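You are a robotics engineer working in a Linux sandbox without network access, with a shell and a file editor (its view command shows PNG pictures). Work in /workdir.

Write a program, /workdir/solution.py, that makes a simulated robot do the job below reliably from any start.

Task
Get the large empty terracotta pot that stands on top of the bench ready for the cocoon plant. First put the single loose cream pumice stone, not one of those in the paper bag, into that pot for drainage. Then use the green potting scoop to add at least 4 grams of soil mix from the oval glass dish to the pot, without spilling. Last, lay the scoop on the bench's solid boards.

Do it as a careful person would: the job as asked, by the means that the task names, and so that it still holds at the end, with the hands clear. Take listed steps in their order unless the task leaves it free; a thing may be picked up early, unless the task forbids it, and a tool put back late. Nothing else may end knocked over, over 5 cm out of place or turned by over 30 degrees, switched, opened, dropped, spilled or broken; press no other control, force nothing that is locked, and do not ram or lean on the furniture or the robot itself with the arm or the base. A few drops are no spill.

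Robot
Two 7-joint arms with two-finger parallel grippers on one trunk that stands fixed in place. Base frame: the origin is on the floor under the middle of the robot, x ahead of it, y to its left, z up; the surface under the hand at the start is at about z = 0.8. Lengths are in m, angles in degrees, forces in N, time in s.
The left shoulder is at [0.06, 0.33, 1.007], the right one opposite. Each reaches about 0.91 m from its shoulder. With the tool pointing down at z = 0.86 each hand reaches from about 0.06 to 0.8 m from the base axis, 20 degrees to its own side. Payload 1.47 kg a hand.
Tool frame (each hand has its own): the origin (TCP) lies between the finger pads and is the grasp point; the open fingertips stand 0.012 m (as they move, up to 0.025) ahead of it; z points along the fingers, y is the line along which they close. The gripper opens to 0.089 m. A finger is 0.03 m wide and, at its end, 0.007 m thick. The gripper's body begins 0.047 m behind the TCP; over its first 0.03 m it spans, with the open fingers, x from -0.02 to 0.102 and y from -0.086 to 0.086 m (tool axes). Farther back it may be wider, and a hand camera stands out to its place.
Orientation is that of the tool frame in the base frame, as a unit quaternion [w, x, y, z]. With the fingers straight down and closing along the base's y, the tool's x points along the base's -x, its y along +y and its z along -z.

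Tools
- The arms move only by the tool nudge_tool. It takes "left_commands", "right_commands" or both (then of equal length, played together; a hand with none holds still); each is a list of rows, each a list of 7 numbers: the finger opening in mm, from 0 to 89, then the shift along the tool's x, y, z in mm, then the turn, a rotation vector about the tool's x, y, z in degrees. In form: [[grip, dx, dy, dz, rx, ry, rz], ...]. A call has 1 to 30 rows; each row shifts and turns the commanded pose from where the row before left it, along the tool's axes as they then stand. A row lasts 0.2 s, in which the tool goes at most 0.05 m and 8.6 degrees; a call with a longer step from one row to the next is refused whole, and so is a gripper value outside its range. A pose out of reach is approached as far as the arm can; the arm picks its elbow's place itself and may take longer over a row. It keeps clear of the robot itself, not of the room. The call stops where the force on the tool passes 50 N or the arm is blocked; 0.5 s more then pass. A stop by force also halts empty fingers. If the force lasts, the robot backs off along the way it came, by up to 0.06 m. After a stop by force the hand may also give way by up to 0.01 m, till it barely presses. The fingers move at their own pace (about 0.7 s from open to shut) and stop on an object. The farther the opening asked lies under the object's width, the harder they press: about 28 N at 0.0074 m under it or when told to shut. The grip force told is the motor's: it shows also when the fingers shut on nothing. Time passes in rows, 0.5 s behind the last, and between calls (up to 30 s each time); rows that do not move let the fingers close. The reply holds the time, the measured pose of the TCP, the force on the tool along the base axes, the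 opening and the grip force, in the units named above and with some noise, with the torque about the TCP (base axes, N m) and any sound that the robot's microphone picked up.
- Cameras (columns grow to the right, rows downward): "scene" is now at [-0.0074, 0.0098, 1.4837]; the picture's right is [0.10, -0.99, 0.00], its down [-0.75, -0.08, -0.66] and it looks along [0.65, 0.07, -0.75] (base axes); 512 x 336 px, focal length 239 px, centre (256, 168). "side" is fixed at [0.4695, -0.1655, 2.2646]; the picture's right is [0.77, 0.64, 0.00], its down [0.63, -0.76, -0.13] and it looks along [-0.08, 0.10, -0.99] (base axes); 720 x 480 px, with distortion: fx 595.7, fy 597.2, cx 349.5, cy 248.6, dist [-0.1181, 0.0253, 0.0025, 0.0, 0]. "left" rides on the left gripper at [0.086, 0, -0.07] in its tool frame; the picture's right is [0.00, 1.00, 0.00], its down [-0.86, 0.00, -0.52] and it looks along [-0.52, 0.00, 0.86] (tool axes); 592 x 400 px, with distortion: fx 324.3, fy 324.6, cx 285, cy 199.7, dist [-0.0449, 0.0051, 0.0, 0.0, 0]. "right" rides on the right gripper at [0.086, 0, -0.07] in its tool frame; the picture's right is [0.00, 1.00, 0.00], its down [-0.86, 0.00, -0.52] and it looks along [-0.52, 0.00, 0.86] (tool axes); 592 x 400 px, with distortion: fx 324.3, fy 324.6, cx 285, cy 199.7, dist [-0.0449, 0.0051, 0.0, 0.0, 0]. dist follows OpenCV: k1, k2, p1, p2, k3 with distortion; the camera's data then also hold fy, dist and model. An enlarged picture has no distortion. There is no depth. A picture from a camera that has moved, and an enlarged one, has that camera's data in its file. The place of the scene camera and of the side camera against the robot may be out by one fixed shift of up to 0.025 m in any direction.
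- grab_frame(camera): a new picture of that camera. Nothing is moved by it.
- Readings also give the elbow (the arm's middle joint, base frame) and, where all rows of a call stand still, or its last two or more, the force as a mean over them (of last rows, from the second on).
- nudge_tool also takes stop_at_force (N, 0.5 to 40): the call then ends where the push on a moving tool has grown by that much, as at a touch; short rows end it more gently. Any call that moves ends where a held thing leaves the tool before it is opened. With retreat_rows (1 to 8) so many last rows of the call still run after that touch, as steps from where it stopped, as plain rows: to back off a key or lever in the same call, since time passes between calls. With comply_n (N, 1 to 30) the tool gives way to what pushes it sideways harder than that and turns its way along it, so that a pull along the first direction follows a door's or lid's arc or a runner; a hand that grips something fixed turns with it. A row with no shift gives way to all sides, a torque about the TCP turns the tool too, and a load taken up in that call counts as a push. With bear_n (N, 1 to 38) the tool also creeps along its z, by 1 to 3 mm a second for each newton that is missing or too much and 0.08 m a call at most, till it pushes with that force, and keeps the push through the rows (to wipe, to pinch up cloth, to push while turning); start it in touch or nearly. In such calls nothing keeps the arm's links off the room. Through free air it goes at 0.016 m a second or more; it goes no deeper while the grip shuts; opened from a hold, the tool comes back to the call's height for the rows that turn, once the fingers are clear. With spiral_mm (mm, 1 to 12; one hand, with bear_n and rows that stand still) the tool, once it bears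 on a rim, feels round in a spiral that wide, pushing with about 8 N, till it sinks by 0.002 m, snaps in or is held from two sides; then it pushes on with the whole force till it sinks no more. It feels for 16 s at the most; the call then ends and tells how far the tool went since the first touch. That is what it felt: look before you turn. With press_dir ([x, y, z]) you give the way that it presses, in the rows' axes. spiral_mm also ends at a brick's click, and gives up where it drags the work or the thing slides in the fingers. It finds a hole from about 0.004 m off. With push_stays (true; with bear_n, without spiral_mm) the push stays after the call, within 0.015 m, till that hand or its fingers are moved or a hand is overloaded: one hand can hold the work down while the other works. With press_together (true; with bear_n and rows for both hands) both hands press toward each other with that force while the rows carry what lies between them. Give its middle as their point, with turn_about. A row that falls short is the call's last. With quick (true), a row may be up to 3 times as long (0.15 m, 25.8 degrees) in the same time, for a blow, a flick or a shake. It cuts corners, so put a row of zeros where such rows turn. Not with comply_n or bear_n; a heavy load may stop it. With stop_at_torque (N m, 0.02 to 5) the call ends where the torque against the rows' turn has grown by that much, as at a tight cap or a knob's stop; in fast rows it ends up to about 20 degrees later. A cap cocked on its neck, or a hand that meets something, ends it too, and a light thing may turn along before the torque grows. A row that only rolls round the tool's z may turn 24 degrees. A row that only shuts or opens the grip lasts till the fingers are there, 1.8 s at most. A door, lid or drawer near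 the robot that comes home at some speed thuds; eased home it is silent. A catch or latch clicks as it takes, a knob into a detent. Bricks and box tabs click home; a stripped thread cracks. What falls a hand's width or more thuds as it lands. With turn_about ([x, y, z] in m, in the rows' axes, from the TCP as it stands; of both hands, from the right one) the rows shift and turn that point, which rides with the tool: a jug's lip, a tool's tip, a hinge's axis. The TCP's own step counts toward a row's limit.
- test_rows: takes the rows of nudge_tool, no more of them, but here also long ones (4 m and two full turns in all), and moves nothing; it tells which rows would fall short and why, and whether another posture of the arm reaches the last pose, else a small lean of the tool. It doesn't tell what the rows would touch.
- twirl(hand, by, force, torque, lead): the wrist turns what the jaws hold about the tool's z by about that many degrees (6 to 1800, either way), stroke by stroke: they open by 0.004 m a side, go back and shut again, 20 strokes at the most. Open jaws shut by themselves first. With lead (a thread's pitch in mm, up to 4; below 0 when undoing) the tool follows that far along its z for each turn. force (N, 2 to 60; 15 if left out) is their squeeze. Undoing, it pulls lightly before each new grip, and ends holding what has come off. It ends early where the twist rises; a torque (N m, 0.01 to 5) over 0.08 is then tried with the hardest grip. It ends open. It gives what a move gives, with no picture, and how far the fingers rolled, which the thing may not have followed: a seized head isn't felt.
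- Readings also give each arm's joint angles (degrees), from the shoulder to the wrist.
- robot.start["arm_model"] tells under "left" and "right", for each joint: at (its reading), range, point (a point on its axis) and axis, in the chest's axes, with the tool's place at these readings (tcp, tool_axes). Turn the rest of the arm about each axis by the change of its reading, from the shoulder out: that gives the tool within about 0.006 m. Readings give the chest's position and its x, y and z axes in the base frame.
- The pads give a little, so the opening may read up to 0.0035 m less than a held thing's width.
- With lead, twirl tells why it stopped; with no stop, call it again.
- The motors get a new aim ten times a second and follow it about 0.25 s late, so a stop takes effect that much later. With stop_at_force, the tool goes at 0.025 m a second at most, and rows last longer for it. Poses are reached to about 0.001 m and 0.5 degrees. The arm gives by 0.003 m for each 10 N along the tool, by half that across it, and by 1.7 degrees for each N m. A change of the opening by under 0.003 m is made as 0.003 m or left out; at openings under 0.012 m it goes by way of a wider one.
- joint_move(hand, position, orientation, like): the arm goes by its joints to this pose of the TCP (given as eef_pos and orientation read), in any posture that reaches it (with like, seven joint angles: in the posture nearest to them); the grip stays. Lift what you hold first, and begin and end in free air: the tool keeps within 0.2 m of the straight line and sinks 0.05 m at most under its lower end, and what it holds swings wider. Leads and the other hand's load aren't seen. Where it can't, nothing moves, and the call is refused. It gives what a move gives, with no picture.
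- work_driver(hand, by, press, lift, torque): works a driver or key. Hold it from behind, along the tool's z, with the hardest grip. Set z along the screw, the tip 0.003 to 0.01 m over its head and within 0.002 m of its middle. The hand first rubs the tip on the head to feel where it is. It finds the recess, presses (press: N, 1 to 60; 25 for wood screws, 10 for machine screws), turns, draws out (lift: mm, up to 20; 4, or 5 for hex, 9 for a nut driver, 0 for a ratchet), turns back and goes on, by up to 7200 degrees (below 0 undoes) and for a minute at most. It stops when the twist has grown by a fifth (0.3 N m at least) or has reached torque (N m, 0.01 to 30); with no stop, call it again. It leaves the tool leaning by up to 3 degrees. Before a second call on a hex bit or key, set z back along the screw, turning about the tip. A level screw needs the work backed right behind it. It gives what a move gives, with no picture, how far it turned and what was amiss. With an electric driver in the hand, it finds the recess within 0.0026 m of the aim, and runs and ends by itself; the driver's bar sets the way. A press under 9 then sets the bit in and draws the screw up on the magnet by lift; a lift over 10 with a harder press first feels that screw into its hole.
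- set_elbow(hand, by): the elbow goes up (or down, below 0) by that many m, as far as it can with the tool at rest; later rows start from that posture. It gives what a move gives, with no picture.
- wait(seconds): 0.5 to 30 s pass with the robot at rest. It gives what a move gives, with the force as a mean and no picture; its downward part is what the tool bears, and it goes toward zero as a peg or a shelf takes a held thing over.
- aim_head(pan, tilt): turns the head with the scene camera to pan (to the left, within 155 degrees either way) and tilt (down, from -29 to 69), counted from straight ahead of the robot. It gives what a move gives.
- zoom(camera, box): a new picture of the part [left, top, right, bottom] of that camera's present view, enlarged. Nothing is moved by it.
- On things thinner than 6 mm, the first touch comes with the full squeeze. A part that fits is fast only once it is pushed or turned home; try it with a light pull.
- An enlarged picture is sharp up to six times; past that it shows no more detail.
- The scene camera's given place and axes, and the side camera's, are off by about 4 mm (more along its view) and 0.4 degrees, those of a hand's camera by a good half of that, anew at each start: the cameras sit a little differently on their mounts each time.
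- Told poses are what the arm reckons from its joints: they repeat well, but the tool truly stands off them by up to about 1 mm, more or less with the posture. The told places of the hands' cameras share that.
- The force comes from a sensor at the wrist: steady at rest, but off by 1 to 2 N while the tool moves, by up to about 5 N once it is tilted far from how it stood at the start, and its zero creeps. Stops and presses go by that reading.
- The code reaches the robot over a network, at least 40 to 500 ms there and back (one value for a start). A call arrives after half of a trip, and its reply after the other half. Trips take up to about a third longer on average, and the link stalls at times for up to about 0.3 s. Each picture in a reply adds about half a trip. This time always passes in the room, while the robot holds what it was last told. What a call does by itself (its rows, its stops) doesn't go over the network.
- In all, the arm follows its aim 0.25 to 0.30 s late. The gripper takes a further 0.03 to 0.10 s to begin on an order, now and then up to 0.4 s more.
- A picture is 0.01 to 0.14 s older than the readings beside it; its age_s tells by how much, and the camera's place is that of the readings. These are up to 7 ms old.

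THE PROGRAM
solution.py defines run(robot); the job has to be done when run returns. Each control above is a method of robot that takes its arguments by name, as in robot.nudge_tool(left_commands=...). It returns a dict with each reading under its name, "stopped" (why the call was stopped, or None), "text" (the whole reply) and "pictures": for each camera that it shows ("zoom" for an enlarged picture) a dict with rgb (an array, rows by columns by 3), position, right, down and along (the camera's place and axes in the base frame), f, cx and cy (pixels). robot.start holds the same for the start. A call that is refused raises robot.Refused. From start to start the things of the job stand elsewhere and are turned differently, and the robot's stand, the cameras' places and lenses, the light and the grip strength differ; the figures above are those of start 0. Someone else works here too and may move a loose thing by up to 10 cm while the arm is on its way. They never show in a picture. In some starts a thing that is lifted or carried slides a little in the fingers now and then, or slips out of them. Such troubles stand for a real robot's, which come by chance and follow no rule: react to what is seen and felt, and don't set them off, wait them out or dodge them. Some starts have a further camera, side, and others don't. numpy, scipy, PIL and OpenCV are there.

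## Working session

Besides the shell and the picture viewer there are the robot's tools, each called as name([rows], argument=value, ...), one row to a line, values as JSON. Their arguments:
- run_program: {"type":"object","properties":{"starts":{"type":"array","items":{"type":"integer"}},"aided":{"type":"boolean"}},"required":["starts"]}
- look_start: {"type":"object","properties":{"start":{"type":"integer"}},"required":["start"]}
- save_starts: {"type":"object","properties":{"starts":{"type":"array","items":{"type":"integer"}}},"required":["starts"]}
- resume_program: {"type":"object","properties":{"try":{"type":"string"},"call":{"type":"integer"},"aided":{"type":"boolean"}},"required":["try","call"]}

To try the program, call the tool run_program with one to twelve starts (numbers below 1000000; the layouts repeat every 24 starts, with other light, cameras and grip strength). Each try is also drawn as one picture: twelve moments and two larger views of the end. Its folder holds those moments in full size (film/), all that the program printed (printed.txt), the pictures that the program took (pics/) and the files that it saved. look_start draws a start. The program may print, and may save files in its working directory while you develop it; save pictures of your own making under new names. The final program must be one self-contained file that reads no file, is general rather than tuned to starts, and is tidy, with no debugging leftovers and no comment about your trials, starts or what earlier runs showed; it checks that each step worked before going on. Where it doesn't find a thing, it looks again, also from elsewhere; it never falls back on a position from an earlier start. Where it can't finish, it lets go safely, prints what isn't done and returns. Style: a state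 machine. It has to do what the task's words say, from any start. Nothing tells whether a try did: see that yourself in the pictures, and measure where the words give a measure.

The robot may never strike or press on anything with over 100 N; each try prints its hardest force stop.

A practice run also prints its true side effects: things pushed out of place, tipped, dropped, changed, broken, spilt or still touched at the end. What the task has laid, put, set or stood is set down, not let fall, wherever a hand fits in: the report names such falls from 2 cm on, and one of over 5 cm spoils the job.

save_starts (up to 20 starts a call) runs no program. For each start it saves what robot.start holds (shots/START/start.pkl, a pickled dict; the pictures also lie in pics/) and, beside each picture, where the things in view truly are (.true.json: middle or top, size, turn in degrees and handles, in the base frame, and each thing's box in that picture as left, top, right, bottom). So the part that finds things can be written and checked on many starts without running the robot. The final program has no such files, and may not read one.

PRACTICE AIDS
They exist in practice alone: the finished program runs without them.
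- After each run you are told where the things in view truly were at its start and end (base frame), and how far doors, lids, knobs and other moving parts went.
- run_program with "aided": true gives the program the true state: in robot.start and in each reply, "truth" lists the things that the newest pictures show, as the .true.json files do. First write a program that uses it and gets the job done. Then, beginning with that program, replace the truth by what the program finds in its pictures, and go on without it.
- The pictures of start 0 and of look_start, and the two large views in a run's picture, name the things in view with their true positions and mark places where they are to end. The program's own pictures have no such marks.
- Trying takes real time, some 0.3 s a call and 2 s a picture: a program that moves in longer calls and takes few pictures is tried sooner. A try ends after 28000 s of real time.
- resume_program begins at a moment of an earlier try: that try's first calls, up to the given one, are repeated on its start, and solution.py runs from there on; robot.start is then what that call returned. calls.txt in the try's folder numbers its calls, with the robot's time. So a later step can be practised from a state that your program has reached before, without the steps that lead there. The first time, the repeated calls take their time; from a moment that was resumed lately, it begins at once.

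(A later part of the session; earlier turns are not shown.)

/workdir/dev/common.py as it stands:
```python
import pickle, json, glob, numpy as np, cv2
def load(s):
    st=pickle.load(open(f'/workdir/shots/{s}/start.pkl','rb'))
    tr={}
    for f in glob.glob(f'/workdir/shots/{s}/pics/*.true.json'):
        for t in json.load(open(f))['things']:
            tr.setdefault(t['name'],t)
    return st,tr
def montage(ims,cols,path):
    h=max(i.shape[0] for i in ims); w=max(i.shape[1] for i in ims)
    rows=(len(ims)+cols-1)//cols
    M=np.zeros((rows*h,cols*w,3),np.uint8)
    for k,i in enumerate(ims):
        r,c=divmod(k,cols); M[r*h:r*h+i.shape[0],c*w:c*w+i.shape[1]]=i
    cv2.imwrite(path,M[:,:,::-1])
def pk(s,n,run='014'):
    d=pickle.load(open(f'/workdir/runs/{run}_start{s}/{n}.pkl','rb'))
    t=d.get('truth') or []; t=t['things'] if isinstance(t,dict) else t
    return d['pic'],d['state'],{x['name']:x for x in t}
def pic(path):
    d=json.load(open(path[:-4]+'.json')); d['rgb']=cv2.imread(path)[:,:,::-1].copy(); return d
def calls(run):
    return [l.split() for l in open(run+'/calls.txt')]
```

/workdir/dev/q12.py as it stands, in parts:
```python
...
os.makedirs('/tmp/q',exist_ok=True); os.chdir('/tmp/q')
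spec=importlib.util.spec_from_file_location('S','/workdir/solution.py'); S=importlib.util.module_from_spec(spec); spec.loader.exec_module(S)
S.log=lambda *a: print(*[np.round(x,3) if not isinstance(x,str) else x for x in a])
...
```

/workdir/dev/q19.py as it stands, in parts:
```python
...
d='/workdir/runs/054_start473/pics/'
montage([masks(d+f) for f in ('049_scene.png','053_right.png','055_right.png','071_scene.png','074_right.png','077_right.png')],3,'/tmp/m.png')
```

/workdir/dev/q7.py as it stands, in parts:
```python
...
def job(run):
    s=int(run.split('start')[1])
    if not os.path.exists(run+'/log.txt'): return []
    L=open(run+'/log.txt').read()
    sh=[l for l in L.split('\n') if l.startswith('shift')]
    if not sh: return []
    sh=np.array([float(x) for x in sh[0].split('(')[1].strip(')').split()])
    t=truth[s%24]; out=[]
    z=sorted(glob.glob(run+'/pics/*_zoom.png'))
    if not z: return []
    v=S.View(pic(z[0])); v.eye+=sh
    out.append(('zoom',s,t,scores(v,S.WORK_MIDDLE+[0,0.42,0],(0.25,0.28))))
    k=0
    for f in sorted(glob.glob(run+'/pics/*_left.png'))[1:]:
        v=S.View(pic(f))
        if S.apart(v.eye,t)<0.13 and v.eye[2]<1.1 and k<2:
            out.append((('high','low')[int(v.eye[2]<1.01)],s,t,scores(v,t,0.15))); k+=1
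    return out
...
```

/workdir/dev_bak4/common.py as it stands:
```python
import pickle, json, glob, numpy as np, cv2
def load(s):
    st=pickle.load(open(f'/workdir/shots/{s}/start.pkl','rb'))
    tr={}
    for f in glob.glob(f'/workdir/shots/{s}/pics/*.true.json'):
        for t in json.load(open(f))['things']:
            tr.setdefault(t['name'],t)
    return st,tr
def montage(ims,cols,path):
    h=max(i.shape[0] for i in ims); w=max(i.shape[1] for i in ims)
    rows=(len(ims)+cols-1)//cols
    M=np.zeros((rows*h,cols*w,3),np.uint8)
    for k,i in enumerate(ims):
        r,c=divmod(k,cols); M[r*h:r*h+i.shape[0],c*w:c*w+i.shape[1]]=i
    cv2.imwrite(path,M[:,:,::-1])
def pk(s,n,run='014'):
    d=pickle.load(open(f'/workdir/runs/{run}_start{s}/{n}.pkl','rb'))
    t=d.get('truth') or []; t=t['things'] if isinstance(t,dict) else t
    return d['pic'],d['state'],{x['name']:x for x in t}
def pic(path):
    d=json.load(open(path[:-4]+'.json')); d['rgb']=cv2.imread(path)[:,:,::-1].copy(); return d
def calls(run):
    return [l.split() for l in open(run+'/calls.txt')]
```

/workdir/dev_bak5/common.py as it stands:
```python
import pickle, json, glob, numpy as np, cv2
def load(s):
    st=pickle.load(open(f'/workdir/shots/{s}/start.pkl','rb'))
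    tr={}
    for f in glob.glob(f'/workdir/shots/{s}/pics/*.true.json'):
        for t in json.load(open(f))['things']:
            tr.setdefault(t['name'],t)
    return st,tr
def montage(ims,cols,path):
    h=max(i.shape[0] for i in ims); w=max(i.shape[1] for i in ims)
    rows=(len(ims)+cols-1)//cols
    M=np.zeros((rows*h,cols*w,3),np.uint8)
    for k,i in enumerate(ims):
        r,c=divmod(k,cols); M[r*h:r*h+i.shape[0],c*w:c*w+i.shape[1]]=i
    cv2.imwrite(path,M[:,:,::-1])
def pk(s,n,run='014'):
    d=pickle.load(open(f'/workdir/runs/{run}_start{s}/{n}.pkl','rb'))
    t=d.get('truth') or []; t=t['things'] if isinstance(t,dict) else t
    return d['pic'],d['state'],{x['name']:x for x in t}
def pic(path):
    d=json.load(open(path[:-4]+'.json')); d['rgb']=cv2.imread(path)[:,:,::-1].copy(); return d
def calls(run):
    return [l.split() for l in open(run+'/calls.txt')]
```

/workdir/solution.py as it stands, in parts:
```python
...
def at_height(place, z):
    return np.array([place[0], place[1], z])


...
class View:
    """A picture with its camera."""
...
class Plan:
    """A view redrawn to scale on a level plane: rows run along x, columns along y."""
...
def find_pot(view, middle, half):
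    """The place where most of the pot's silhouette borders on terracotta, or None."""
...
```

run_program(starts=[564,565,566,567,568,569,570,571,572,573,574,575])

```text
start 564: the program ran to its end; ended at 148 s after 90 calls; force stops 0; side effects: none; picture: runs/057_start564/film.png
truly, at the start (base frame, m): pumice stone middle [0.409, 0.459, 0.811], turned 68.0 degrees; large terracotta pot middle [0.4, -0.1, 0.849], turned -90.0 degrees; green potting scoop middle [0.454, -0.341, 0.804], turned 82.0 degrees; oval glass dish middle [0.39, 0.15, 0.826], turned -90.0 degrees; potting bench top [0.46, 0.1, 0.8], turned -90.0 degrees; cocoon plant leaf middle [0.528, 0.022, 0.805], turned 40.0 degrees; cocoon plant leaf middle [0.583, 0.091, 0.805], turned -70.0 degrees; shrivelled leaf middle [0.543, -0.132, 0.803], turned -55.0 degrees; cream glazed pot middle [0.575, -0.285, 0.858], turned -90.0 degrees; cocoon plant leaf middle [0.572, -0.053, 0.805], turned -140.0 degrees; sprung prong of the tweezer spoon middle [0.565, 0.311, 0.805], turned to -0.0 degrees (shut 0.0, open 15.0); tool drawer middle [0.416, 0.1, 0.705], slid to 0.0 (shut 0.0, open 0.32); tweezer spoon middle [0.581, 0.335, 0.805], turned 70.0 degrees
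truly, at the end (base frame, m): pumice stone middle [0.414, -0.095, 0.818], turned -102.0 degrees; large terracotta pot middle [0.4, -0.1, 0.849], turned -90.0 degrees; green potting scoop middle [0.404, -0.38, 0.804], turned 64.0 degrees; oval glass dish middle [0.39, 0.15, 0.826], turned -90.0 degrees; potting bench top [0.46, 0.1, 0.8], turned -90.0 degrees; lid middle [0.6, 0.655, 0.894], turned -90.0 degrees; pebble cup middle [0.575, -0.445, 0.838], turned -90.0 degrees; fertiliser jar middle [0.6, 0.655, 0.849], turned -90.0 degrees; fertiliser saucer middle [0.625, 0.49, 0.809], turned -90.0 degrees; cream glazed pot middle [0.575, -0.285, 0.858], turned -90.0 degrees; tweezer spoon middle [0.581, 0.335, 0.805], turned 70.0 degrees; pot saucer middle [0.575, -0.66, 0.81], turned -90.0 degrees; sprung prong of the tweezer spoon middle [0.565, 0.311, 0.805], turned to -0.0 degrees (shut 0.0, open 15.0); moisture meter middle [0.675, -0.618, 0.813], turned -90.0 degrees
truly, parts that move: sprung prong of the tweezer spoon turns from 0 (shut) to 15 (open) degrees: -0 at the start, -0 to -0 on the way, -0 at the end; tool drawer slides from 0 (shut) to 320 (open) mm: 0 at the start, 0 to 0 on the way, 0 at the end; label drawer slides from 0 (shut) to 320 (open) mm: 0 at the start, 0 to 0 on the way, 0 at the end; kitchen scale tare button slides from 0 (shut) to 2 (open) mm: -0 at the start, -0 to -0 on the way, -0 at the end; cloth drawer slides from 0 (shut) to 320 (open) mm: 0 at the start, 0 to 0 on the way, 0 at the end
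Done: the stone and the soil mix are in the pot, and the scoop lies on the bench.

start 565: the program ran to its end; ended at 162 s after 91 calls; force stops 0; side effects: none; picture: runs/057_start565/film.png
truly, at the start (base frame, m): pumice stone middle [0.453, 0.336, 0.811], turned 171.0 degrees; large terracotta pot middle [0.339, -0.154, 0.849], turned -16.0 degrees; green potting scoop middle [0.353, -0.384, 0.804], turned 108.0 degrees; oval glass dish middle [0.39, 0.1, 0.826], turned -90.0 degrees; potting bench top [0.46, 0.05, 0.8], turned -90.0 degrees; cocoon plant leaf middle [0.528, -0.028, 0.805], turned 40.0 degrees; cocoon plant leaf middle [0.583, 0.041, 0.805], turned -70.0 degrees; cocoon plant leaf middle [0.572, -0.103, 0.805], turned -140.0 degrees; tool drawer middle [0.416, 0.05, 0.705], slid to 0.0 (shut 0.0, open 0.32); sprung prong of the tweezer spoon middle [0.565, 0.261, 0.805], turned to -0.0 degrees (shut 0.0, open 15.0); shrivelled leaf middle [0.543, -0.182, 0.803], turned -55.0 degrees; tweezer spoon middle [0.581, 0.285, 0.805], turned 70.0 degrees; cream glazed pot middle [0.575, -0.335, 0.858], turned -90.0 degrees
truly, at the end (base frame, m): pumice stone middle [0.365, -0.135, 0.815], turned 119.0 degrees; large terracotta pot middle [0.339, -0.154, 0.849], turned -16.0 degrees; green potting scoop middle [0.354, -0.385, 0.804], turned 60.0 degrees; oval glass dish middle [0.39, 0.1, 0.826], turned -90.0 degrees; potting bench top [0.46, 0.05, 0.8], turned -90.0 degrees; lid middle [0.6, 0.605, 0.894], turned -90.0 degrees; pebble cup middle [0.575, -0.495, 0.838], turned -90.0 degrees; fertiliser jar middle [0.6, 0.605, 0.849], turned -90.0 degrees; cream glazed pot middle [0.575, -0.335, 0.858], turned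 -90.0 degrees; fertiliser saucer middle [0.625, 0.44, 0.809], turned -90.0 degrees; kitchen scale tare button middle [0.509, 0.74, 0.819], slid to -0.0 (shut 0.0, open 0.002); moisture meter middle [0.675, -0.668, 0.813], turned -90.0 degrees; tweezer spoon middle [0.581, 0.285, 0.805], turned 70.0 degrees; pot saucer middle [0.575, -0.71, 0.81], turned -90.0 degrees; sprung prong of the tweezer spoon middle [0.565, 0.261, 0.805], turned to -0.0 degrees (shut 0.0, open 15.0)
truly, parts that move: tool drawer slides from 0 (shut) to 320 (open) mm: 0 at the start, 0 to 0 on the way, 0 at the end; sprung prong of the tweezer spoon turns from 0 (shut) to 15 (open) degrees: -0 at the start, -0 to -0 on the way, -0 at the end; kitchen scale tare button slides from 0 (shut) to 2 (open) mm: -0 at the start, -0 to -0 on the way, -0 at the end; label drawer slides from 0 (shut) to 320 (open) mm: 0 at the start, 0 to 0 on the way, 0 at the end; cloth drawer slides from 0 (shut) to 320 (open) mm: 0 at the start, 0 to 0 on the way, 0 at the end
Done: the stone and the soil mix are in the pot, and the scoop lies on the bench.

start 566: the program ran to its end; ended at 173 s after 91 calls; force stops 0; side effects: none; picture: runs/057_start566/film.png
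truly, at the start (base frame, m): pumice stone middle [0.295, 0.269, 0.811], turned -150.0 degrees; large terracotta pot middle [0.467, -0.144, 0.849], turned -172.0 degrees; green potting scoop middle [0.333, -0.36, 0.804], turned 126.0 degrees; oval glass dish middle [0.44, 0.1, 0.826], turned -90.0 degrees; potting bench top [0.51, 0.05, 0.8], turned -90.0 degrees
truly, at the end (base frame, m): pumice stone middle [0.483, -0.137, 0.815], turned -34.0 degrees; large terracotta pot middle [0.467, -0.144, 0.849], turned -172.0 degrees; green potting scoop middle [0.425, -0.406, 0.804], turned 60.0 degrees; oval glass dish middle [0.44, 0.1, 0.826], turned -90.0 degrees; potting bench top [0.51, 0.05, 0.8], turned -90.0 degrees; lid middle [0.65, 0.605, 0.894], turned -90.0 degrees; pebble cup middle [0.625, -0.495, 0.838], turned -90.0 degrees; fertiliser jar middle [0.65, 0.605, 0.849], turned -90.0 degrees; cream glazed pot middle [0.625, -0.335, 0.858], turned -90.0 degrees; fertiliser saucer middle [0.675, 0.44, 0.809], turned -90.0 degrees; kitchen scale tare button middle [0.559, 0.74, 0.819], slid to -0.0 (shut 0.0, open 0.002)
truly, parts that move: tool drawer slides from 0 (shut) to 320 (open) mm: 0 at the start, 0 to 0 on the way, 0 at the end; kitchen scale tare button slides from 0 (shut) to 2 (open) mm: -0 at the start, -0 to -0 on the way, -0 at the end; sprung prong of the tweezer spoon turns from 0 (shut) to 15 (open) degrees: -0 at the start, -0 to -0 on the way, -0 at the end; label drawer slides from 0 (shut) to 320 (open) mm: 0 at the start, 0 to 0 on the way, 0 at the end; cloth drawer slides from 0 (shut) to 320 (open) mm: 0 at the start, 0 to 0 on the way, 0 at the end
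Done: the stone and the soil mix are in the pot, and the scoop lies on the bench.

start 567: the program ran to its end; ended at 147 s after 90 calls; force stops 0; side effects: none; picture: runs/057_start567/film.png
truly, at the start (base frame, m): pumice stone middle [0.344, 0.489, 0.811], turned 114.0 degrees; large terracotta pot middle [0.367, -0.191, 0.849], turned -164.0 degrees; green potting scoop middle [0.377, -0.441, 0.804], turned 141.0 degrees; oval glass dish middle [0.39, 0.1, 0.826], turned -90.0 degrees; potting bench top [0.46, 0.05, 0.8], turned -90.0 degrees; cocoon plant leaf middle [0.528, -0.028, 0.805], turned 40.0 degrees; cocoon plant leaf middle [0.583, 0.041, 0.805], turned -70.0 degrees; sprung prong of the tweezer spoon middle [0.565, 0.261, 0.805], turned to -0.0 degrees (shut 0.0, open 15.0); cream glazed pot middle [0.575, -0.335, 0.858], turned -90.0 degrees; shrivelled leaf middle [0.543, -0.182, 0.803], turned -55.0 degrees; tweezer spoon middle [0.581, 0.285, 0.805], turned 70.0 degrees; tool drawer middle [0.416, 0.05, 0.705], slid to 0.0 (shut 0.0, open 0.32); cocoon plant leaf middle [0.572, -0.103, 0.805], turned -140.0 degrees
truly, at the end (base frame, m): pumice stone middle [0.394, -0.19, 0.815], turned 111.0 degrees; large terracotta pot middle [0.367, -0.191, 0.849], turned -164.0 degrees; green potting scoop middle [0.377, -0.439, 0.804], turned 60.0 degrees; oval glass dish middle [0.39, 0.1, 0.826], turned -90.0 degrees; potting bench top [0.46, 0.05, 0.8], turned -90.0 degrees; lid middle [0.6, 0.605, 0.894], turned -90.0 degrees; pebble cup middle [0.575, -0.495, 0.838], turned -90.0 degrees; fertiliser jar middle [0.6, 0.605, 0.849], turned -90.0 degrees; cream glazed pot middle [0.575, -0.335, 0.858],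 turned -90.0 degrees; fertiliser saucer middle [0.625, 0.44, 0.809], turned -90.0 degrees; kitchen scale tare button middle [0.509, 0.74, 0.819], slid to -0.0 (shut 0.0, open 0.002); moisture meter middle [0.675, -0.668, 0.813], turned -90.0 degrees; tweezer spoon middle [0.581, 0.285, 0.805], turned 70.0 degrees; pot saucer middle [0.575, -0.71, 0.81], turned -90.0 degrees; sprung prong of the tweezer spoon middle [0.565, 0.261, 0.805], turned to -0.0 degrees (shut 0.0, open 15.0)
truly, parts that move: sprung prong of the tweezer spoon turns from 0 (shut) to 15 (open) degrees: -0 at the start, -0 to -0 on the way, -0 at the end; tool drawer slides from 0 (shut) to 320 (open) mm: 0 at the start, 0 to 0 on the way, 0 at the end; kitchen scale tare button slides from 0 (shut) to 2 (open) mm: -0 at the start, -0 to -0 on the way, -0 at the end; label drawer slides from 0 (shut) to 320 (open) mm: 0 at the start, 0 to 0 on the way, 0 at the end; cloth drawer slides from 0 (shut) to 320 (open) mm: 0 at the start, 0 to 0 on the way, 0 at the end
Done: the stone and the soil mix are in the pot, and the scoop lies on the bench.

start 568: the program ran to its end; ended at 166 s after 90 calls; force stops 0; side effects: none; picture: runs/057_start568/film.png
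truly, at the start (base frame, m): pumice stone middle [0.569, 0.399, 0.811], turned -92.0 degrees; large terracotta pot middle [0.375, -0.146, 0.849], turned 30.0 degrees; green potting scoop middle [0.396, -0.35, 0.804], turned 40.0 degrees; oval glass dish middle [0.44, 0.15, 0.826], turned -90.0 degrees; potting bench top [0.51, 0.1, 0.8], turned -90.0 degrees; cream glazed pot middle [0.625, -0.285, 0.858], turned -90.0 degrees; shrivelled leaf middle [0.593, -0.132, 0.803], turned -55.0 degrees; cocoon plant leaf middle [0.578, 0.022, 0.805], turned 40.0 degrees; cocoon plant leaf middle [0.622, -0.053, 0.805], turned -140.0 degrees
truly, at the end (base frame, m): pumice stone middle [0.383, -0.133, 0.818], turned -148.0 degrees; large terracotta pot middle [0.375, -0.146, 0.849], turned 30.0 degrees; green potting scoop middle [0.411, -0.383, 0.804], turned 30.0 degrees; oval glass dish middle [0.44, 0.15, 0.826], turned -90.0 degrees; potting bench top [0.51, 0.1, 0.8], turned -90.0 degrees; lid middle [0.65, 0.655, 0.894], turned -90.0 degrees; pebble cup middle [0.625, -0.445, 0.838], turned -90.0 degrees; fertiliser jar middle [0.65, 0.655, 0.849], turned -90.0 degrees; cream glazed pot middle [0.625, -0.285, 0.858], turned -90.0 degrees; fertiliser saucer middle [0.675, 0.49, 0.809], turned -90.0 degrees; pot saucer middle [0.625, -0.66, 0.81], turned -90.0 degrees; tweezer spoon middle [0.631, 0.335, 0.805], turned 70.0 degrees; sprung prong of the tweezer spoon middle [0.615, 0.311, 0.805], turned to -0.0 degrees (shut 0.0, open 15.0)
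truly, parts that move: sprung prong of the tweezer spoon turns from 0 (shut) to 15 (open) degrees: -0 at the start, -0 to -0 on the way, -0 at the end; label drawer slides from 0 (shut) to 320 (open) mm: 0 at the start, 0 to 0 on the way, 0 at the end; tool drawer slides from 0 (shut) to 320 (open) mm: 0 at the start, 0 to 0 on the way, 0 at the end; cloth drawer slides from 0 (shut) to 320 (open) mm: 0 at the start, 0 to 0 on the way, 0 at the end
Done: the stone and the soil mix are in the pot, and the scoop lies on the bench.

start 569: the program ran to its end; ended at 186 s after 113 calls; force stops 0; side effects: none; picture: runs/057_start569/film.png
truly, at the start (base frame, m): pumice stone middle [0.237, 0.481, 0.811], turned 87.0 degrees; large terracotta pot middle [0.34, -0.113, 0.849], turned 61.0 degrees; green potting scoop middle [0.456, -0.363, 0.804], turned -78.0 degrees; oval glass dish middle [0.39, 0.15, 0.826], turned -90.0 degrees; potting bench top [0.46, 0.1, 0.8], turned -90.0 degrees; cream glazed pot middle [0.575, -0.285, 0.858], turned -90.0 degrees; shrivelled leaf middle [0.543, -0.132, 0.803], turned -55.0 degrees; cocoon plant leaf middle [0.572, -0.053, 0.805], turned -140.0 degrees; cocoon plant leaf middle [0.528, 0.022, 0.805], turned 40.0 degrees
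truly, at the end (base frame, m): pumice stone middle [0.328, -0.08, 0.816], turned 54.0 degrees; large terracotta pot middle [0.34, -0.113, 0.849], turned 61.0 degrees; green potting scoop middle [0.425, -0.365, 0.804], turned 91.0 degrees; oval glass dish middle [0.39, 0.15, 0.826], turned -90.0 degrees; potting bench top [0.46, 0.1, 0.8], turned -90.0 degrees; lid middle [0.6, 0.655, 0.894], turned -90.0 degrees; pebble cup middle [0.575, -0.445, 0.838], turned -90.0 degrees; fertiliser jar middle [0.6, 0.655, 0.849], turned -90.0 degrees; fertiliser saucer middle [0.625, 0.49, 0.809], turned -90.0 degrees; cream glazed pot middle [0.575, -0.285, 0.858], turned -90.0 degrees; tweezer spoon middle [0.581, 0.335, 0.805], turned 70.0 degrees; pot saucer middle [0.575, -0.66, 0.81], turned -90.0 degrees; sprung prong of the tweezer spoon middle [0.565, 0.311, 0.805], turned to -0.0 degrees (shut 0.0, open 15.0); moisture meter middle [0.675, -0.618, 0.813], turned -90.0 degrees
truly, parts that move: sprung prong of the tweezer spoon turns from 0 (shut) to 15 (open) degrees: -0 at the start, -0 to -0 on the way, -0 at the end; label drawer slides from 0 (shut) to 320 (open) mm: 0 at the start, 0 to 0 on the way, 0 at the end; kitchen scale tare button slides from 0 (shut) to 2 (open) mm: -0 at the start, -0 to -0 on the way, -0 at the end; tool drawer slides from 0 (shut) to 320 (open) mm: 0 at the start, 0 to 0 on the way, 0 at the end; cloth drawer slides from 0 (shut) to 320 (open) mm: 0 at the start, 0 to 0 on the way, 0 at the end
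Done: the stone and the soil mix are in the pot, and the scoop lies on the bench.

start 570: the program ran to its end; ended at 174 s after 91 calls; force stops 0; side effects: none; picture: runs/057_start570/film.png
truly, at the start (base frame, m): pumice stone middle [0.512, 0.345, 0.811], turned 18.0 degrees; large terracotta pot middle [0.312, -0.162, 0.849], turned 148.0 degrees; green potting scoop middle [0.421, -0.35, 0.804], turned -53.0 degrees; oval glass dish middle [0.39, 0.1, 0.826], turned -90.0 degrees; potting bench top [0.46, 0.05, 0.8], turned -90.0 degrees; cocoon plant leaf middle [0.528, -0.028, 0.805], turned 40.0 degrees; cream glazed pot middle [0.575, -0.335, 0.858], turned -90.0 degrees; cocoon plant leaf middle [0.583, 0.041, 0.805], turned -70.0 degrees; shrivelled leaf middle [0.543, -0.182, 0.803], turned -55.0 degrees; sprung prong of the tweezer spoon middle [0.565, 0.261, 0.805], turned to -0.0 degrees (shut 0.0, open 15.0)
truly, at the end (base frame, m): pumice stone middle [0.324, -0.159, 0.818], turned -63.0 degrees; large terracotta pot middle [0.312, -0.162, 0.849], turned 148.0 degrees; green potting scoop middle [0.405, -0.35, 0.804], turned 60.0 degrees; oval glass dish middle [0.39, 0.1, 0.826], turned -90.0 degrees; potting bench top [0.46, 0.05, 0.8], turned -90.0 degrees; lid middle [0.6, 0.605, 0.894], turned -90.0 degrees; pebble cup middle [0.575, -0.495, 0.838], turned -90.0 degrees; fertiliser jar middle [0.6, 0.605, 0.849], turned -90.0 degrees; cream glazed pot middle [0.575, -0.335, 0.858], turned -90.0 degrees; fertiliser saucer middle [0.625, 0.44, 0.809], turned -90.0 degrees; kitchen scale tare button middle [0.509, 0.74, 0.819], slid to -0.0 (shut 0.0, open 0.002); moisture meter middle [0.675, -0.668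, 0.813], turned -90.0 degrees; tweezer spoon middle [0.581, 0.285, 0.805], turned 70.0 degrees; pot saucer middle [0.575, -0.71, 0.81], turned -90.0 degrees; sprung prong of the tweezer spoon middle [0.565, 0.261, 0.805], turned to -0.0 degrees (shut 0.0, open 15.0)
truly, parts that move: sprung prong of the tweezer spoon turns from 0 (shut) to 15 (open) degrees: -0 at the start, -0 to -0 on the way, -0 at the end; kitchen scale tare button slides from 0 (shut) to 2 (open) mm: -0 at the start, -0 to -0 on the way, -0 at the end; label drawer slides from 0 (shut) to 320 (open) mm: 0 at the start, 0 to 0 on the way, 0 at the end; tool drawer slides from 0 (shut) to 320 (open) mm: 0 at the start, 0 to 0 on the way, 0 at the end; cloth drawer slides from 0 (shut) to 320 (open) mm: 0 at the start, 0 to 0 on the way, 0 at the end
Done: the stone and the soil mix are in the pot, and the scoop lies on the bench.

start 571: the program ran to its end; ended at 157 s after 90 calls; force stops 0; side effects: none; picture: runs/057_start571/film.png
truly, at the start (base frame, m): pumice stone middle [0.259, 0.318, 0.811], turned 108.0 degrees; large terracotta pot middle [0.431, -0.169, 0.849], turned -178.0 degrees; green potting scoop middle [0.414, -0.433, 0.804], turned 106.0 degrees; oval glass dish middle [0.346, 0.112, 0.826], turned 101.0 degrees; potting bench top [0.46, 0.05, 0.8], turned -90.0 degrees; cocoon plant leaf middle [0.528, -0.028, 0.805], turned 40.0 degrees; cocoon plant leaf middle [0.583, 0.041, 0.805], turned -70.0 degrees; sprung prong of the tweezer spoon middle [0.565, 0.261, 0.805], turned to -0.0 degrees (shut 0.0, open 15.0); cream glazed pot middle [0.575, -0.335, 0.858], turned -90.0 degrees; shrivelled leaf middle [0.543, -0.182, 0.803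], turned -55.0 degrees; cocoon plant leaf middle [0.572, -0.103, 0.805], turned -140.0 degrees
truly, at the end (base frame, m): pumice stone middle [0.427, -0.171, 0.818], turned 48.0 degrees; large terracotta pot middle [0.431, -0.169, 0.849], turned -178.0 degrees; green potting scoop middle [0.416, -0.432, 0.804], turned 60.0 degrees; oval glass dish middle [0.346, 0.112, 0.826], turned 101.0 degrees; potting bench top [0.46, 0.05, 0.8], turned -90.0 degrees; lid middle [0.6, 0.605, 0.894], turned -90.0 degrees; pebble cup middle [0.575, -0.495, 0.838], turned -90.0 degrees; fertiliser jar middle [0.6, 0.605, 0.849], turned -90.0 degrees; cream glazed pot middle [0.575, -0.335, 0.858], turned -90.0 degrees; fertiliser saucer middle [0.625, 0.44, 0.809], turned -90.0 degrees; kitchen scale tare button middle [0.509, 0.74, 0.819], slid to -0.0 (shut 0.0, open 0.002); tweezer spoon middle [0.581, 0.285, 0.805], turned 70.0 degrees; moisture meter middle [0.675, -0.668, 0.813], turned -90.0 degrees; pot saucer middle [0.575, -0.71, 0.81], turned -90.0 degrees; sprung prong of the tweezer spoon middle [0.565, 0.261, 0.805], turned to -0.0 degrees (shut 0.0, open 15.0)
truly, parts that move: sprung prong of the tweezer spoon turns from 0 (shut) to 15 (open) degrees: -0 at the start, -0 to -0 on the way, -0 at the end; kitchen scale tare button slides from 0 (shut) to 2 (open) mm: -0 at the start, -0 to -0 on the way, -0 at the end; tool drawer slides from 0 (shut) to 320 (open) mm: 0 at the start, 0 to 0 on the way, 0 at the end; label drawer slides from 0 (shut) to 320 (open) mm: 0 at the start, 0 to 0 on the way, 0 at the end; cloth drawer slides from 0 (shut) to 320 (open) mm: 0 at the start, 0 to 0 on the way, 0 at the end
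Done: the stone and the soil mix are in the pot, and the scoop lies on the bench.

start 572: the program ran to its end; ended at 142 s after 90 calls; force stops 0; side effects: none; picture: runs/057_start572/film.png
truly, at the start (base frame, m): pumice stone middle [0.292, 0.507, 0.811], turned 119.0 degrees; large terracotta pot middle [0.295, -0.152, 0.849], turned 178.0 degrees; green potting scoop middle [0.344, -0.291, 0.804], turned -12.0 degrees; oval glass dish middle [0.39, 0.1, 0.826], turned -90.0 degrees; potting bench top [0.46, 0.05, 0.8], turned -90.0 degrees; shrivelled leaf middle [0.543, -0.182, 0.803], turned -55.0 degrees; cream glazed pot middle [0.575, -0.335, 0.858], turned -90.0 degrees; cocoon plant leaf middle [0.528, -0.028, 0.805], turned 40.0 degrees; cocoon plant leaf middle [0.572, -0.103, 0.805], turned -140.0 degrees
truly, at the end (base frame, m): pumice stone middle [0.313, -0.145, 0.818], turned 90.0 degrees; large terracotta pot middle [0.295, -0.152, 0.849], turned 178.0 degrees; green potting scoop middle [0.362, -0.304, 0.804], turned 60.0 degrees; oval glass dish middle [0.39, 0.1, 0.826], turned -90.0 degrees; potting bench top [0.46, 0.05, 0.8], turned -90.0 degrees; lid middle [0.6, 0.605, 0.894], turned -90.0 degrees; pebble cup middle [0.575, -0.495, 0.838], turned -90.0 degrees; fertiliser jar middle [0.6, 0.605, 0.849], turned -90.0 degrees; cream glazed pot middle [0.575, -0.335, 0.858], turned -90.0 degrees; fertiliser saucer middle [0.625, 0.44, 0.809], turned -90.0 degrees; kitchen scale tare button middle [0.509, 0.74, 0.819], slid to -0.0 (shut 0.0, open 0.002); moisture meter middle [0.675, -0.668, 0.813], turned -90.0 degrees; tweezer spoon middle [0.581, 0.285, 0.805], turned 70.0 degrees; pot saucer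 middle [0.575, -0.71, 0.81], turned -90.0 degrees; sprung prong of the tweezer spoon middle [0.565, 0.261, 0.805], turned to -0.0 degrees (shut 0.0, open 15.0)
truly, parts that move: kitchen scale tare button slides from 0 (shut) to 2 (open) mm: -0 at the start, -0 to -0 on the way, -0 at the end; sprung prong of the tweezer spoon turns from 0 (shut) to 15 (open) degrees: -0 at the start, -0 to -0 on the way, -0 at the end; label drawer slides from 0 (shut) to 320 (open) mm: 0 at the start, 0 to 0 on the way, 0 at the end; tool drawer slides from 0 (shut) to 320 (open) mm: 0 at the start, 0 to 0 on the way, 0 at the end; cloth drawer slides from 0 (shut) to 320 (open) mm: 0 at the start, 0 to 0 on the way, 0 at the end
Done: the stone and the soil mix are in the pot, and the scoop lies on the bench.

start 573: the program ran to its end; ended at 148 s after 90 calls; force stops 0; side effects: none; picture: runs/057_start573/film.png
truly, at the start (base frame, m): pumice stone middle [0.301, 0.503, 0.811], turned 88.0 degrees; large terracotta pot middle [0.409, -0.197, 0.849], turned 39.0 degrees; green potting scoop middle [0.286, -0.396, 0.804], turned 57.0 degrees; oval glass dish middle [0.353, 0.151, 0.826], turned -93.0 degrees; potting bench top [0.46, 0.05, 0.8], turned -90.0 degrees; cocoon plant leaf middle [0.528, -0.027, 0.805], turned 40.0 degrees; cocoon plant leaf middle [0.583, 0.041, 0.805], turned -70.0 degrees; sprung prong of the tweezer spoon middle [0.565, 0.261, 0.805], turned to -0.0 degrees (shut 0.0, open 15.0); cocoon plant leaf middle [0.572, -0.103, 0.805], turned -140.0 degrees; tool drawer middle [0.416, 0.05, 0.705], slid to 0.0 (shut 0.0, open 0.32); cream glazed pot middle [0.575, -0.335, 0.858], turned -90.0 degrees; shrivelled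 leaf middle [0.543, -0.182, 0.803], turned -55.0 degrees; tweezer spoon middle [0.581, 0.285, 0.805], turned 70.0 degrees
truly, at the end (base frame, m): pumice stone middle [0.414, -0.197, 0.818], turned 37.0 degrees; large terracotta pot middle [0.409, -0.197, 0.849], turned 39.0 degrees; green potting scoop middle [0.331, -0.442, 0.804], turned 60.0 degrees; oval glass dish middle [0.353, 0.151, 0.826], turned -93.0 degrees; lid middle [0.6, 0.605, 0.894], turned -90.0 degrees; pebble cup middle [0.575, -0.495, 0.838], turned -90.0 degrees; fertiliser jar middle [0.6, 0.605, 0.849], turned -90.0 degrees; cream glazed pot middle [0.575, -0.335, 0.858], turned -90.0 degrees; fertiliser saucer middle [0.625, 0.44, 0.809], turned -90.0 degrees; kitchen scale tare button middle [0.509, 0.74, 0.819], slid to -0.0 (shut 0.0, open 0.002); moisture meter middle [0.675, -0.668, 0.813], turned -90.0 degrees; tweezer spoon middle [0.581, 0.285, 0.805], turned 70.0 degrees; pot saucer middle [0.575, -0.71, 0.81], turned -90.0 degrees; sprung prong of the tweezer spoon middle [0.565, 0.261, 0.805], turned to -0.0 degrees (shut 0.0, open 15.0)
truly, parts that move: sprung prong of the tweezer spoon turns from 0 (shut) to 15 (open) degrees: -0 at the start, -0 to -0 on the way, -0 at the end; tool drawer slides from 0 (shut) to 320 (open) mm: 0 at the start, 0 to 0 on the way, 0 at the end; kitchen scale tare button slides from 0 (shut) to 2 (open) mm: -0 at the start, -0 to -0 on the way, -0 at the end; label drawer slides from 0 (shut) to 320 (open) mm: 0 at the start, 0 to 0 on the way, 0 at the end; cloth drawer slides from 0 (shut) to 320 (open) mm: 0 at the start, 0 to 0 on the way, 0 at the end
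Done: the stone and the soil mix are in the pot, and the scoop lies on the bench.

start 574: the program ran to its end; ended at 237 s after 139 calls; force stops 0; side effects: none; picture: runs/057_start574/film.png
truly, at the start (base frame, m): pumice stone middle [0.521, 0.513, 0.811], turned 36.0 degrees; large terracotta pot middle [0.4, -0.15, 0.849], turned -90.0 degrees; green potting scoop middle [0.321, -0.328, 0.804], turned -20.0 degrees; oval glass dish middle [0.39, 0.1, 0.826], turned -90.0 degrees; potting bench top [0.46, 0.05, 0.8], turned -90.0 degrees; shrivelled leaf middle [0.543, -0.182, 0.803], turned -55.0 degrees; cream glazed pot middle [0.575, -0.335, 0.858], turned -90.0 degrees; sprung prong of the tweezer spoon middle [0.565, 0.261, 0.805], turned to -0.0 degrees (shut 0.0, open 15.0); cocoon plant leaf middle [0.528, -0.028, 0.805], turned 40.0 degrees; cocoon plant leaf middle [0.583, 0.041, 0.805], turned -70.0 degrees; cocoon plant leaf middle [0.572, -0.103, 0.805], turned -140.0 degrees; tweezer spoon middle [0.581, 0.285, 0.805], turned 70.0 degrees
truly, at the end (base frame, m): pumice stone middle [0.419, -0.167, 0.815], turned 83.0 degrees; large terracotta pot middle [0.4, -0.15, 0.849], turned -90.0 degrees; green potting scoop middle [0.322, -0.37, 0.804], turned 61.0 degrees; oval glass dish middle [0.39, 0.1, 0.826], turned -90.0 degrees; potting bench top [0.46, 0.05, 0.8], turned -90.0 degrees; lid middle [0.6, 0.605, 0.894], turned -90.0 degrees; pebble cup middle [0.575, -0.495, 0.838], turned -90.0 degrees; fertiliser jar middle [0.6, 0.605, 0.849], turned -90.0 degrees; cream glazed pot middle [0.575, -0.335, 0.858], turned -90.0 degrees; fertiliser saucer middle [0.625, 0.44, 0.809], turned -90.0 degrees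; kitchen scale tare button middle [0.509, 0.74, 0.819], slid to -0.0 (shut 0.0, open 0.002); moisture meter middle [0.675, -0.668, 0.813], turned -90.0 degrees; tweezer spoon middle [0.581, 0.285, 0.805], turned 70.0 degrees; pot saucer middle [0.575, -0.71, 0.81], turned -90.0 degrees; sprung prong of the tweezer spoon middle [0.565, 0.261, 0.805], turned to -0.0 degrees (shut 0.0, open 15.0)
truly, parts that move: sprung prong of the tweezer spoon turns from 0 (shut) to 15 (open) degrees: -0 at the start, -0 to -0 on the way, -0 at the end; kitchen scale tare button slides from 0 (shut) to 2 (open) mm: -0 at the start, -0 to -0 on the way, -0 at the end; label drawer slides from 0 (shut) to 320 (open) mm: 0 at the start, 0 to 0 on the way, 0 at the end; tool drawer slides from 0 (shut) to 320 (open) mm: 0 at the start, 0 to 0 on the way, 0 at the end; cloth drawer slides from 0 (shut) to 320 (open) mm: 0 at the start, 0 to 0 on the way, 0 at the end
pick_scoop: the right hand lost what it held
Done: the stone and the soil mix are in the pot, and the scoop lies on the bench.

start 575: the program ran to its end; ended at 142 s after 90 calls; force stops 0; side effects: none; picture: runs/057_start575/film.png
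truly, at the start (base frame, m): pumice stone middle [0.463, 0.383, 0.811], turned 78.0 degrees; large terracotta pot middle [0.361, -0.157, 0.849], turned 166.0 degrees; green potting scoop middle [0.346, -0.367, 0.804], turned 33.0 degrees; oval glass dish middle [0.44, 0.1, 0.826], turned -90.0 degrees; potting bench top [0.51, 0.05, 0.8], turned -90.0 degrees; shrivelled leaf middle [0.593, -0.182, 0.803], turned -55.0 degrees
truly, at the end (base frame, m): pumice stone middle [0.359, -0.154, 0.817], turned 37.0 degrees; large terracotta pot middle [0.361, -0.157, 0.849], turned 166.0 degrees; green potting scoop middle [0.392, -0.425, 0.804], turned 60.0 degrees; oval glass dish middle [0.44, 0.1, 0.826], turned -90.0 degrees; potting bench top [0.51, 0.05, 0.8], turned -90.0 degrees; lid middle [0.65, 0.605, 0.894], turned -90.0 degrees; pebble cup middle [0.625, -0.495, 0.838], turned -90.0 degrees; fertiliser jar middle [0.65, 0.605, 0.849], turned -90.0 degrees; cream glazed pot middle [0.625, -0.335, 0.858], turned -90.0 degrees; fertiliser saucer middle [0.675, 0.44, 0.809], turned -90.0 degrees; kitchen scale tare button middle [0.559, 0.74, 0.819], slid to -0.0 (shut 0.0, open 0.002)
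truly, parts that move: kitchen scale tare button slides from 0 (shut) to 2 (open) mm: -0 at the start, -0 to -0 on the way, -0 at the end; sprung prong of the tweezer spoon turns from 0 (shut) to 15 (open) degrees: -0 at the start, -0 to -0 on the way, -0 at the end; label drawer slides from 0 (shut) to 320 (open) mm: 0 at the start, 0 to 0 on the way, 0 at the end; tool drawer slides from 0 (shut) to 320 (open) mm: 0 at the start, 0 to 0 on the way, 0 at the end; cloth drawer slides from 0 (shut) to 320 (open) mm: 0 at the start, 0 to 0 on the way, 0 at the end
Done: the stone and the soil mix are in the pot, and the scoop lies on the bench.
```

```bash
cd /workdir/dev; cat > q20.py <<'E'
import os; os.environ['SOL']='/workdir/solution.py'
from q16 import *
ims=[]
for d in sorted(glob.glob('/workdir/runs/05[67]_start*')):
    f=sorted(glob.glob(d+'/pics/*_left.png'))[-1]
    v=S.View(pic(f)); pot=S.find_pot(v,v.eye,0.1)
    pl=S.Plan(v,S.at_height(pot,S.POT_FLOOR_Z+0.008),0.065,0.0005)
    im=np.clip(255*(np.clip(pl.rgb,0,255)/255)**0.7,0,255).astype(np.uint8).copy()
    cv2.putText(im,d[-3:],(4,16),0,0.55,(255,255,255),2); ims.append(im)
montage(ims,6,'/tmp/m.png')
E
python q20.py; grep -n -i "left the tool\|thud" ../runs/056_start559/calls.txt ../runs/057_start574/calls.txt | cut -c1-250; ls *.py | tr '\n' ' '
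```

```text
build.py common.py f_move.py f_paths.py f_resume.py f_rev.py f_stone.py f_top.py final_a.py final_b.py final_c.py final_d.py final_e.py final_f.py holds.py lib0.py mm.py p_arm.py p_head.py p_job.py p_vis.py q1.py q10.py q11.py q12.py q13.py q14.py q15.py q16.py q17.py q18.py q19.py q2.py q20.py q21.py q22.py q3.py q4.py q5.py q6.py q7.py q8.py q9.py sheet.py t1.py t10.py t11.py t12.py t2.py t20.py t21.py t22.py t23.py t3.py t4.py t5.py t6.py t7.py t8.py t9.py weigh.py 
```

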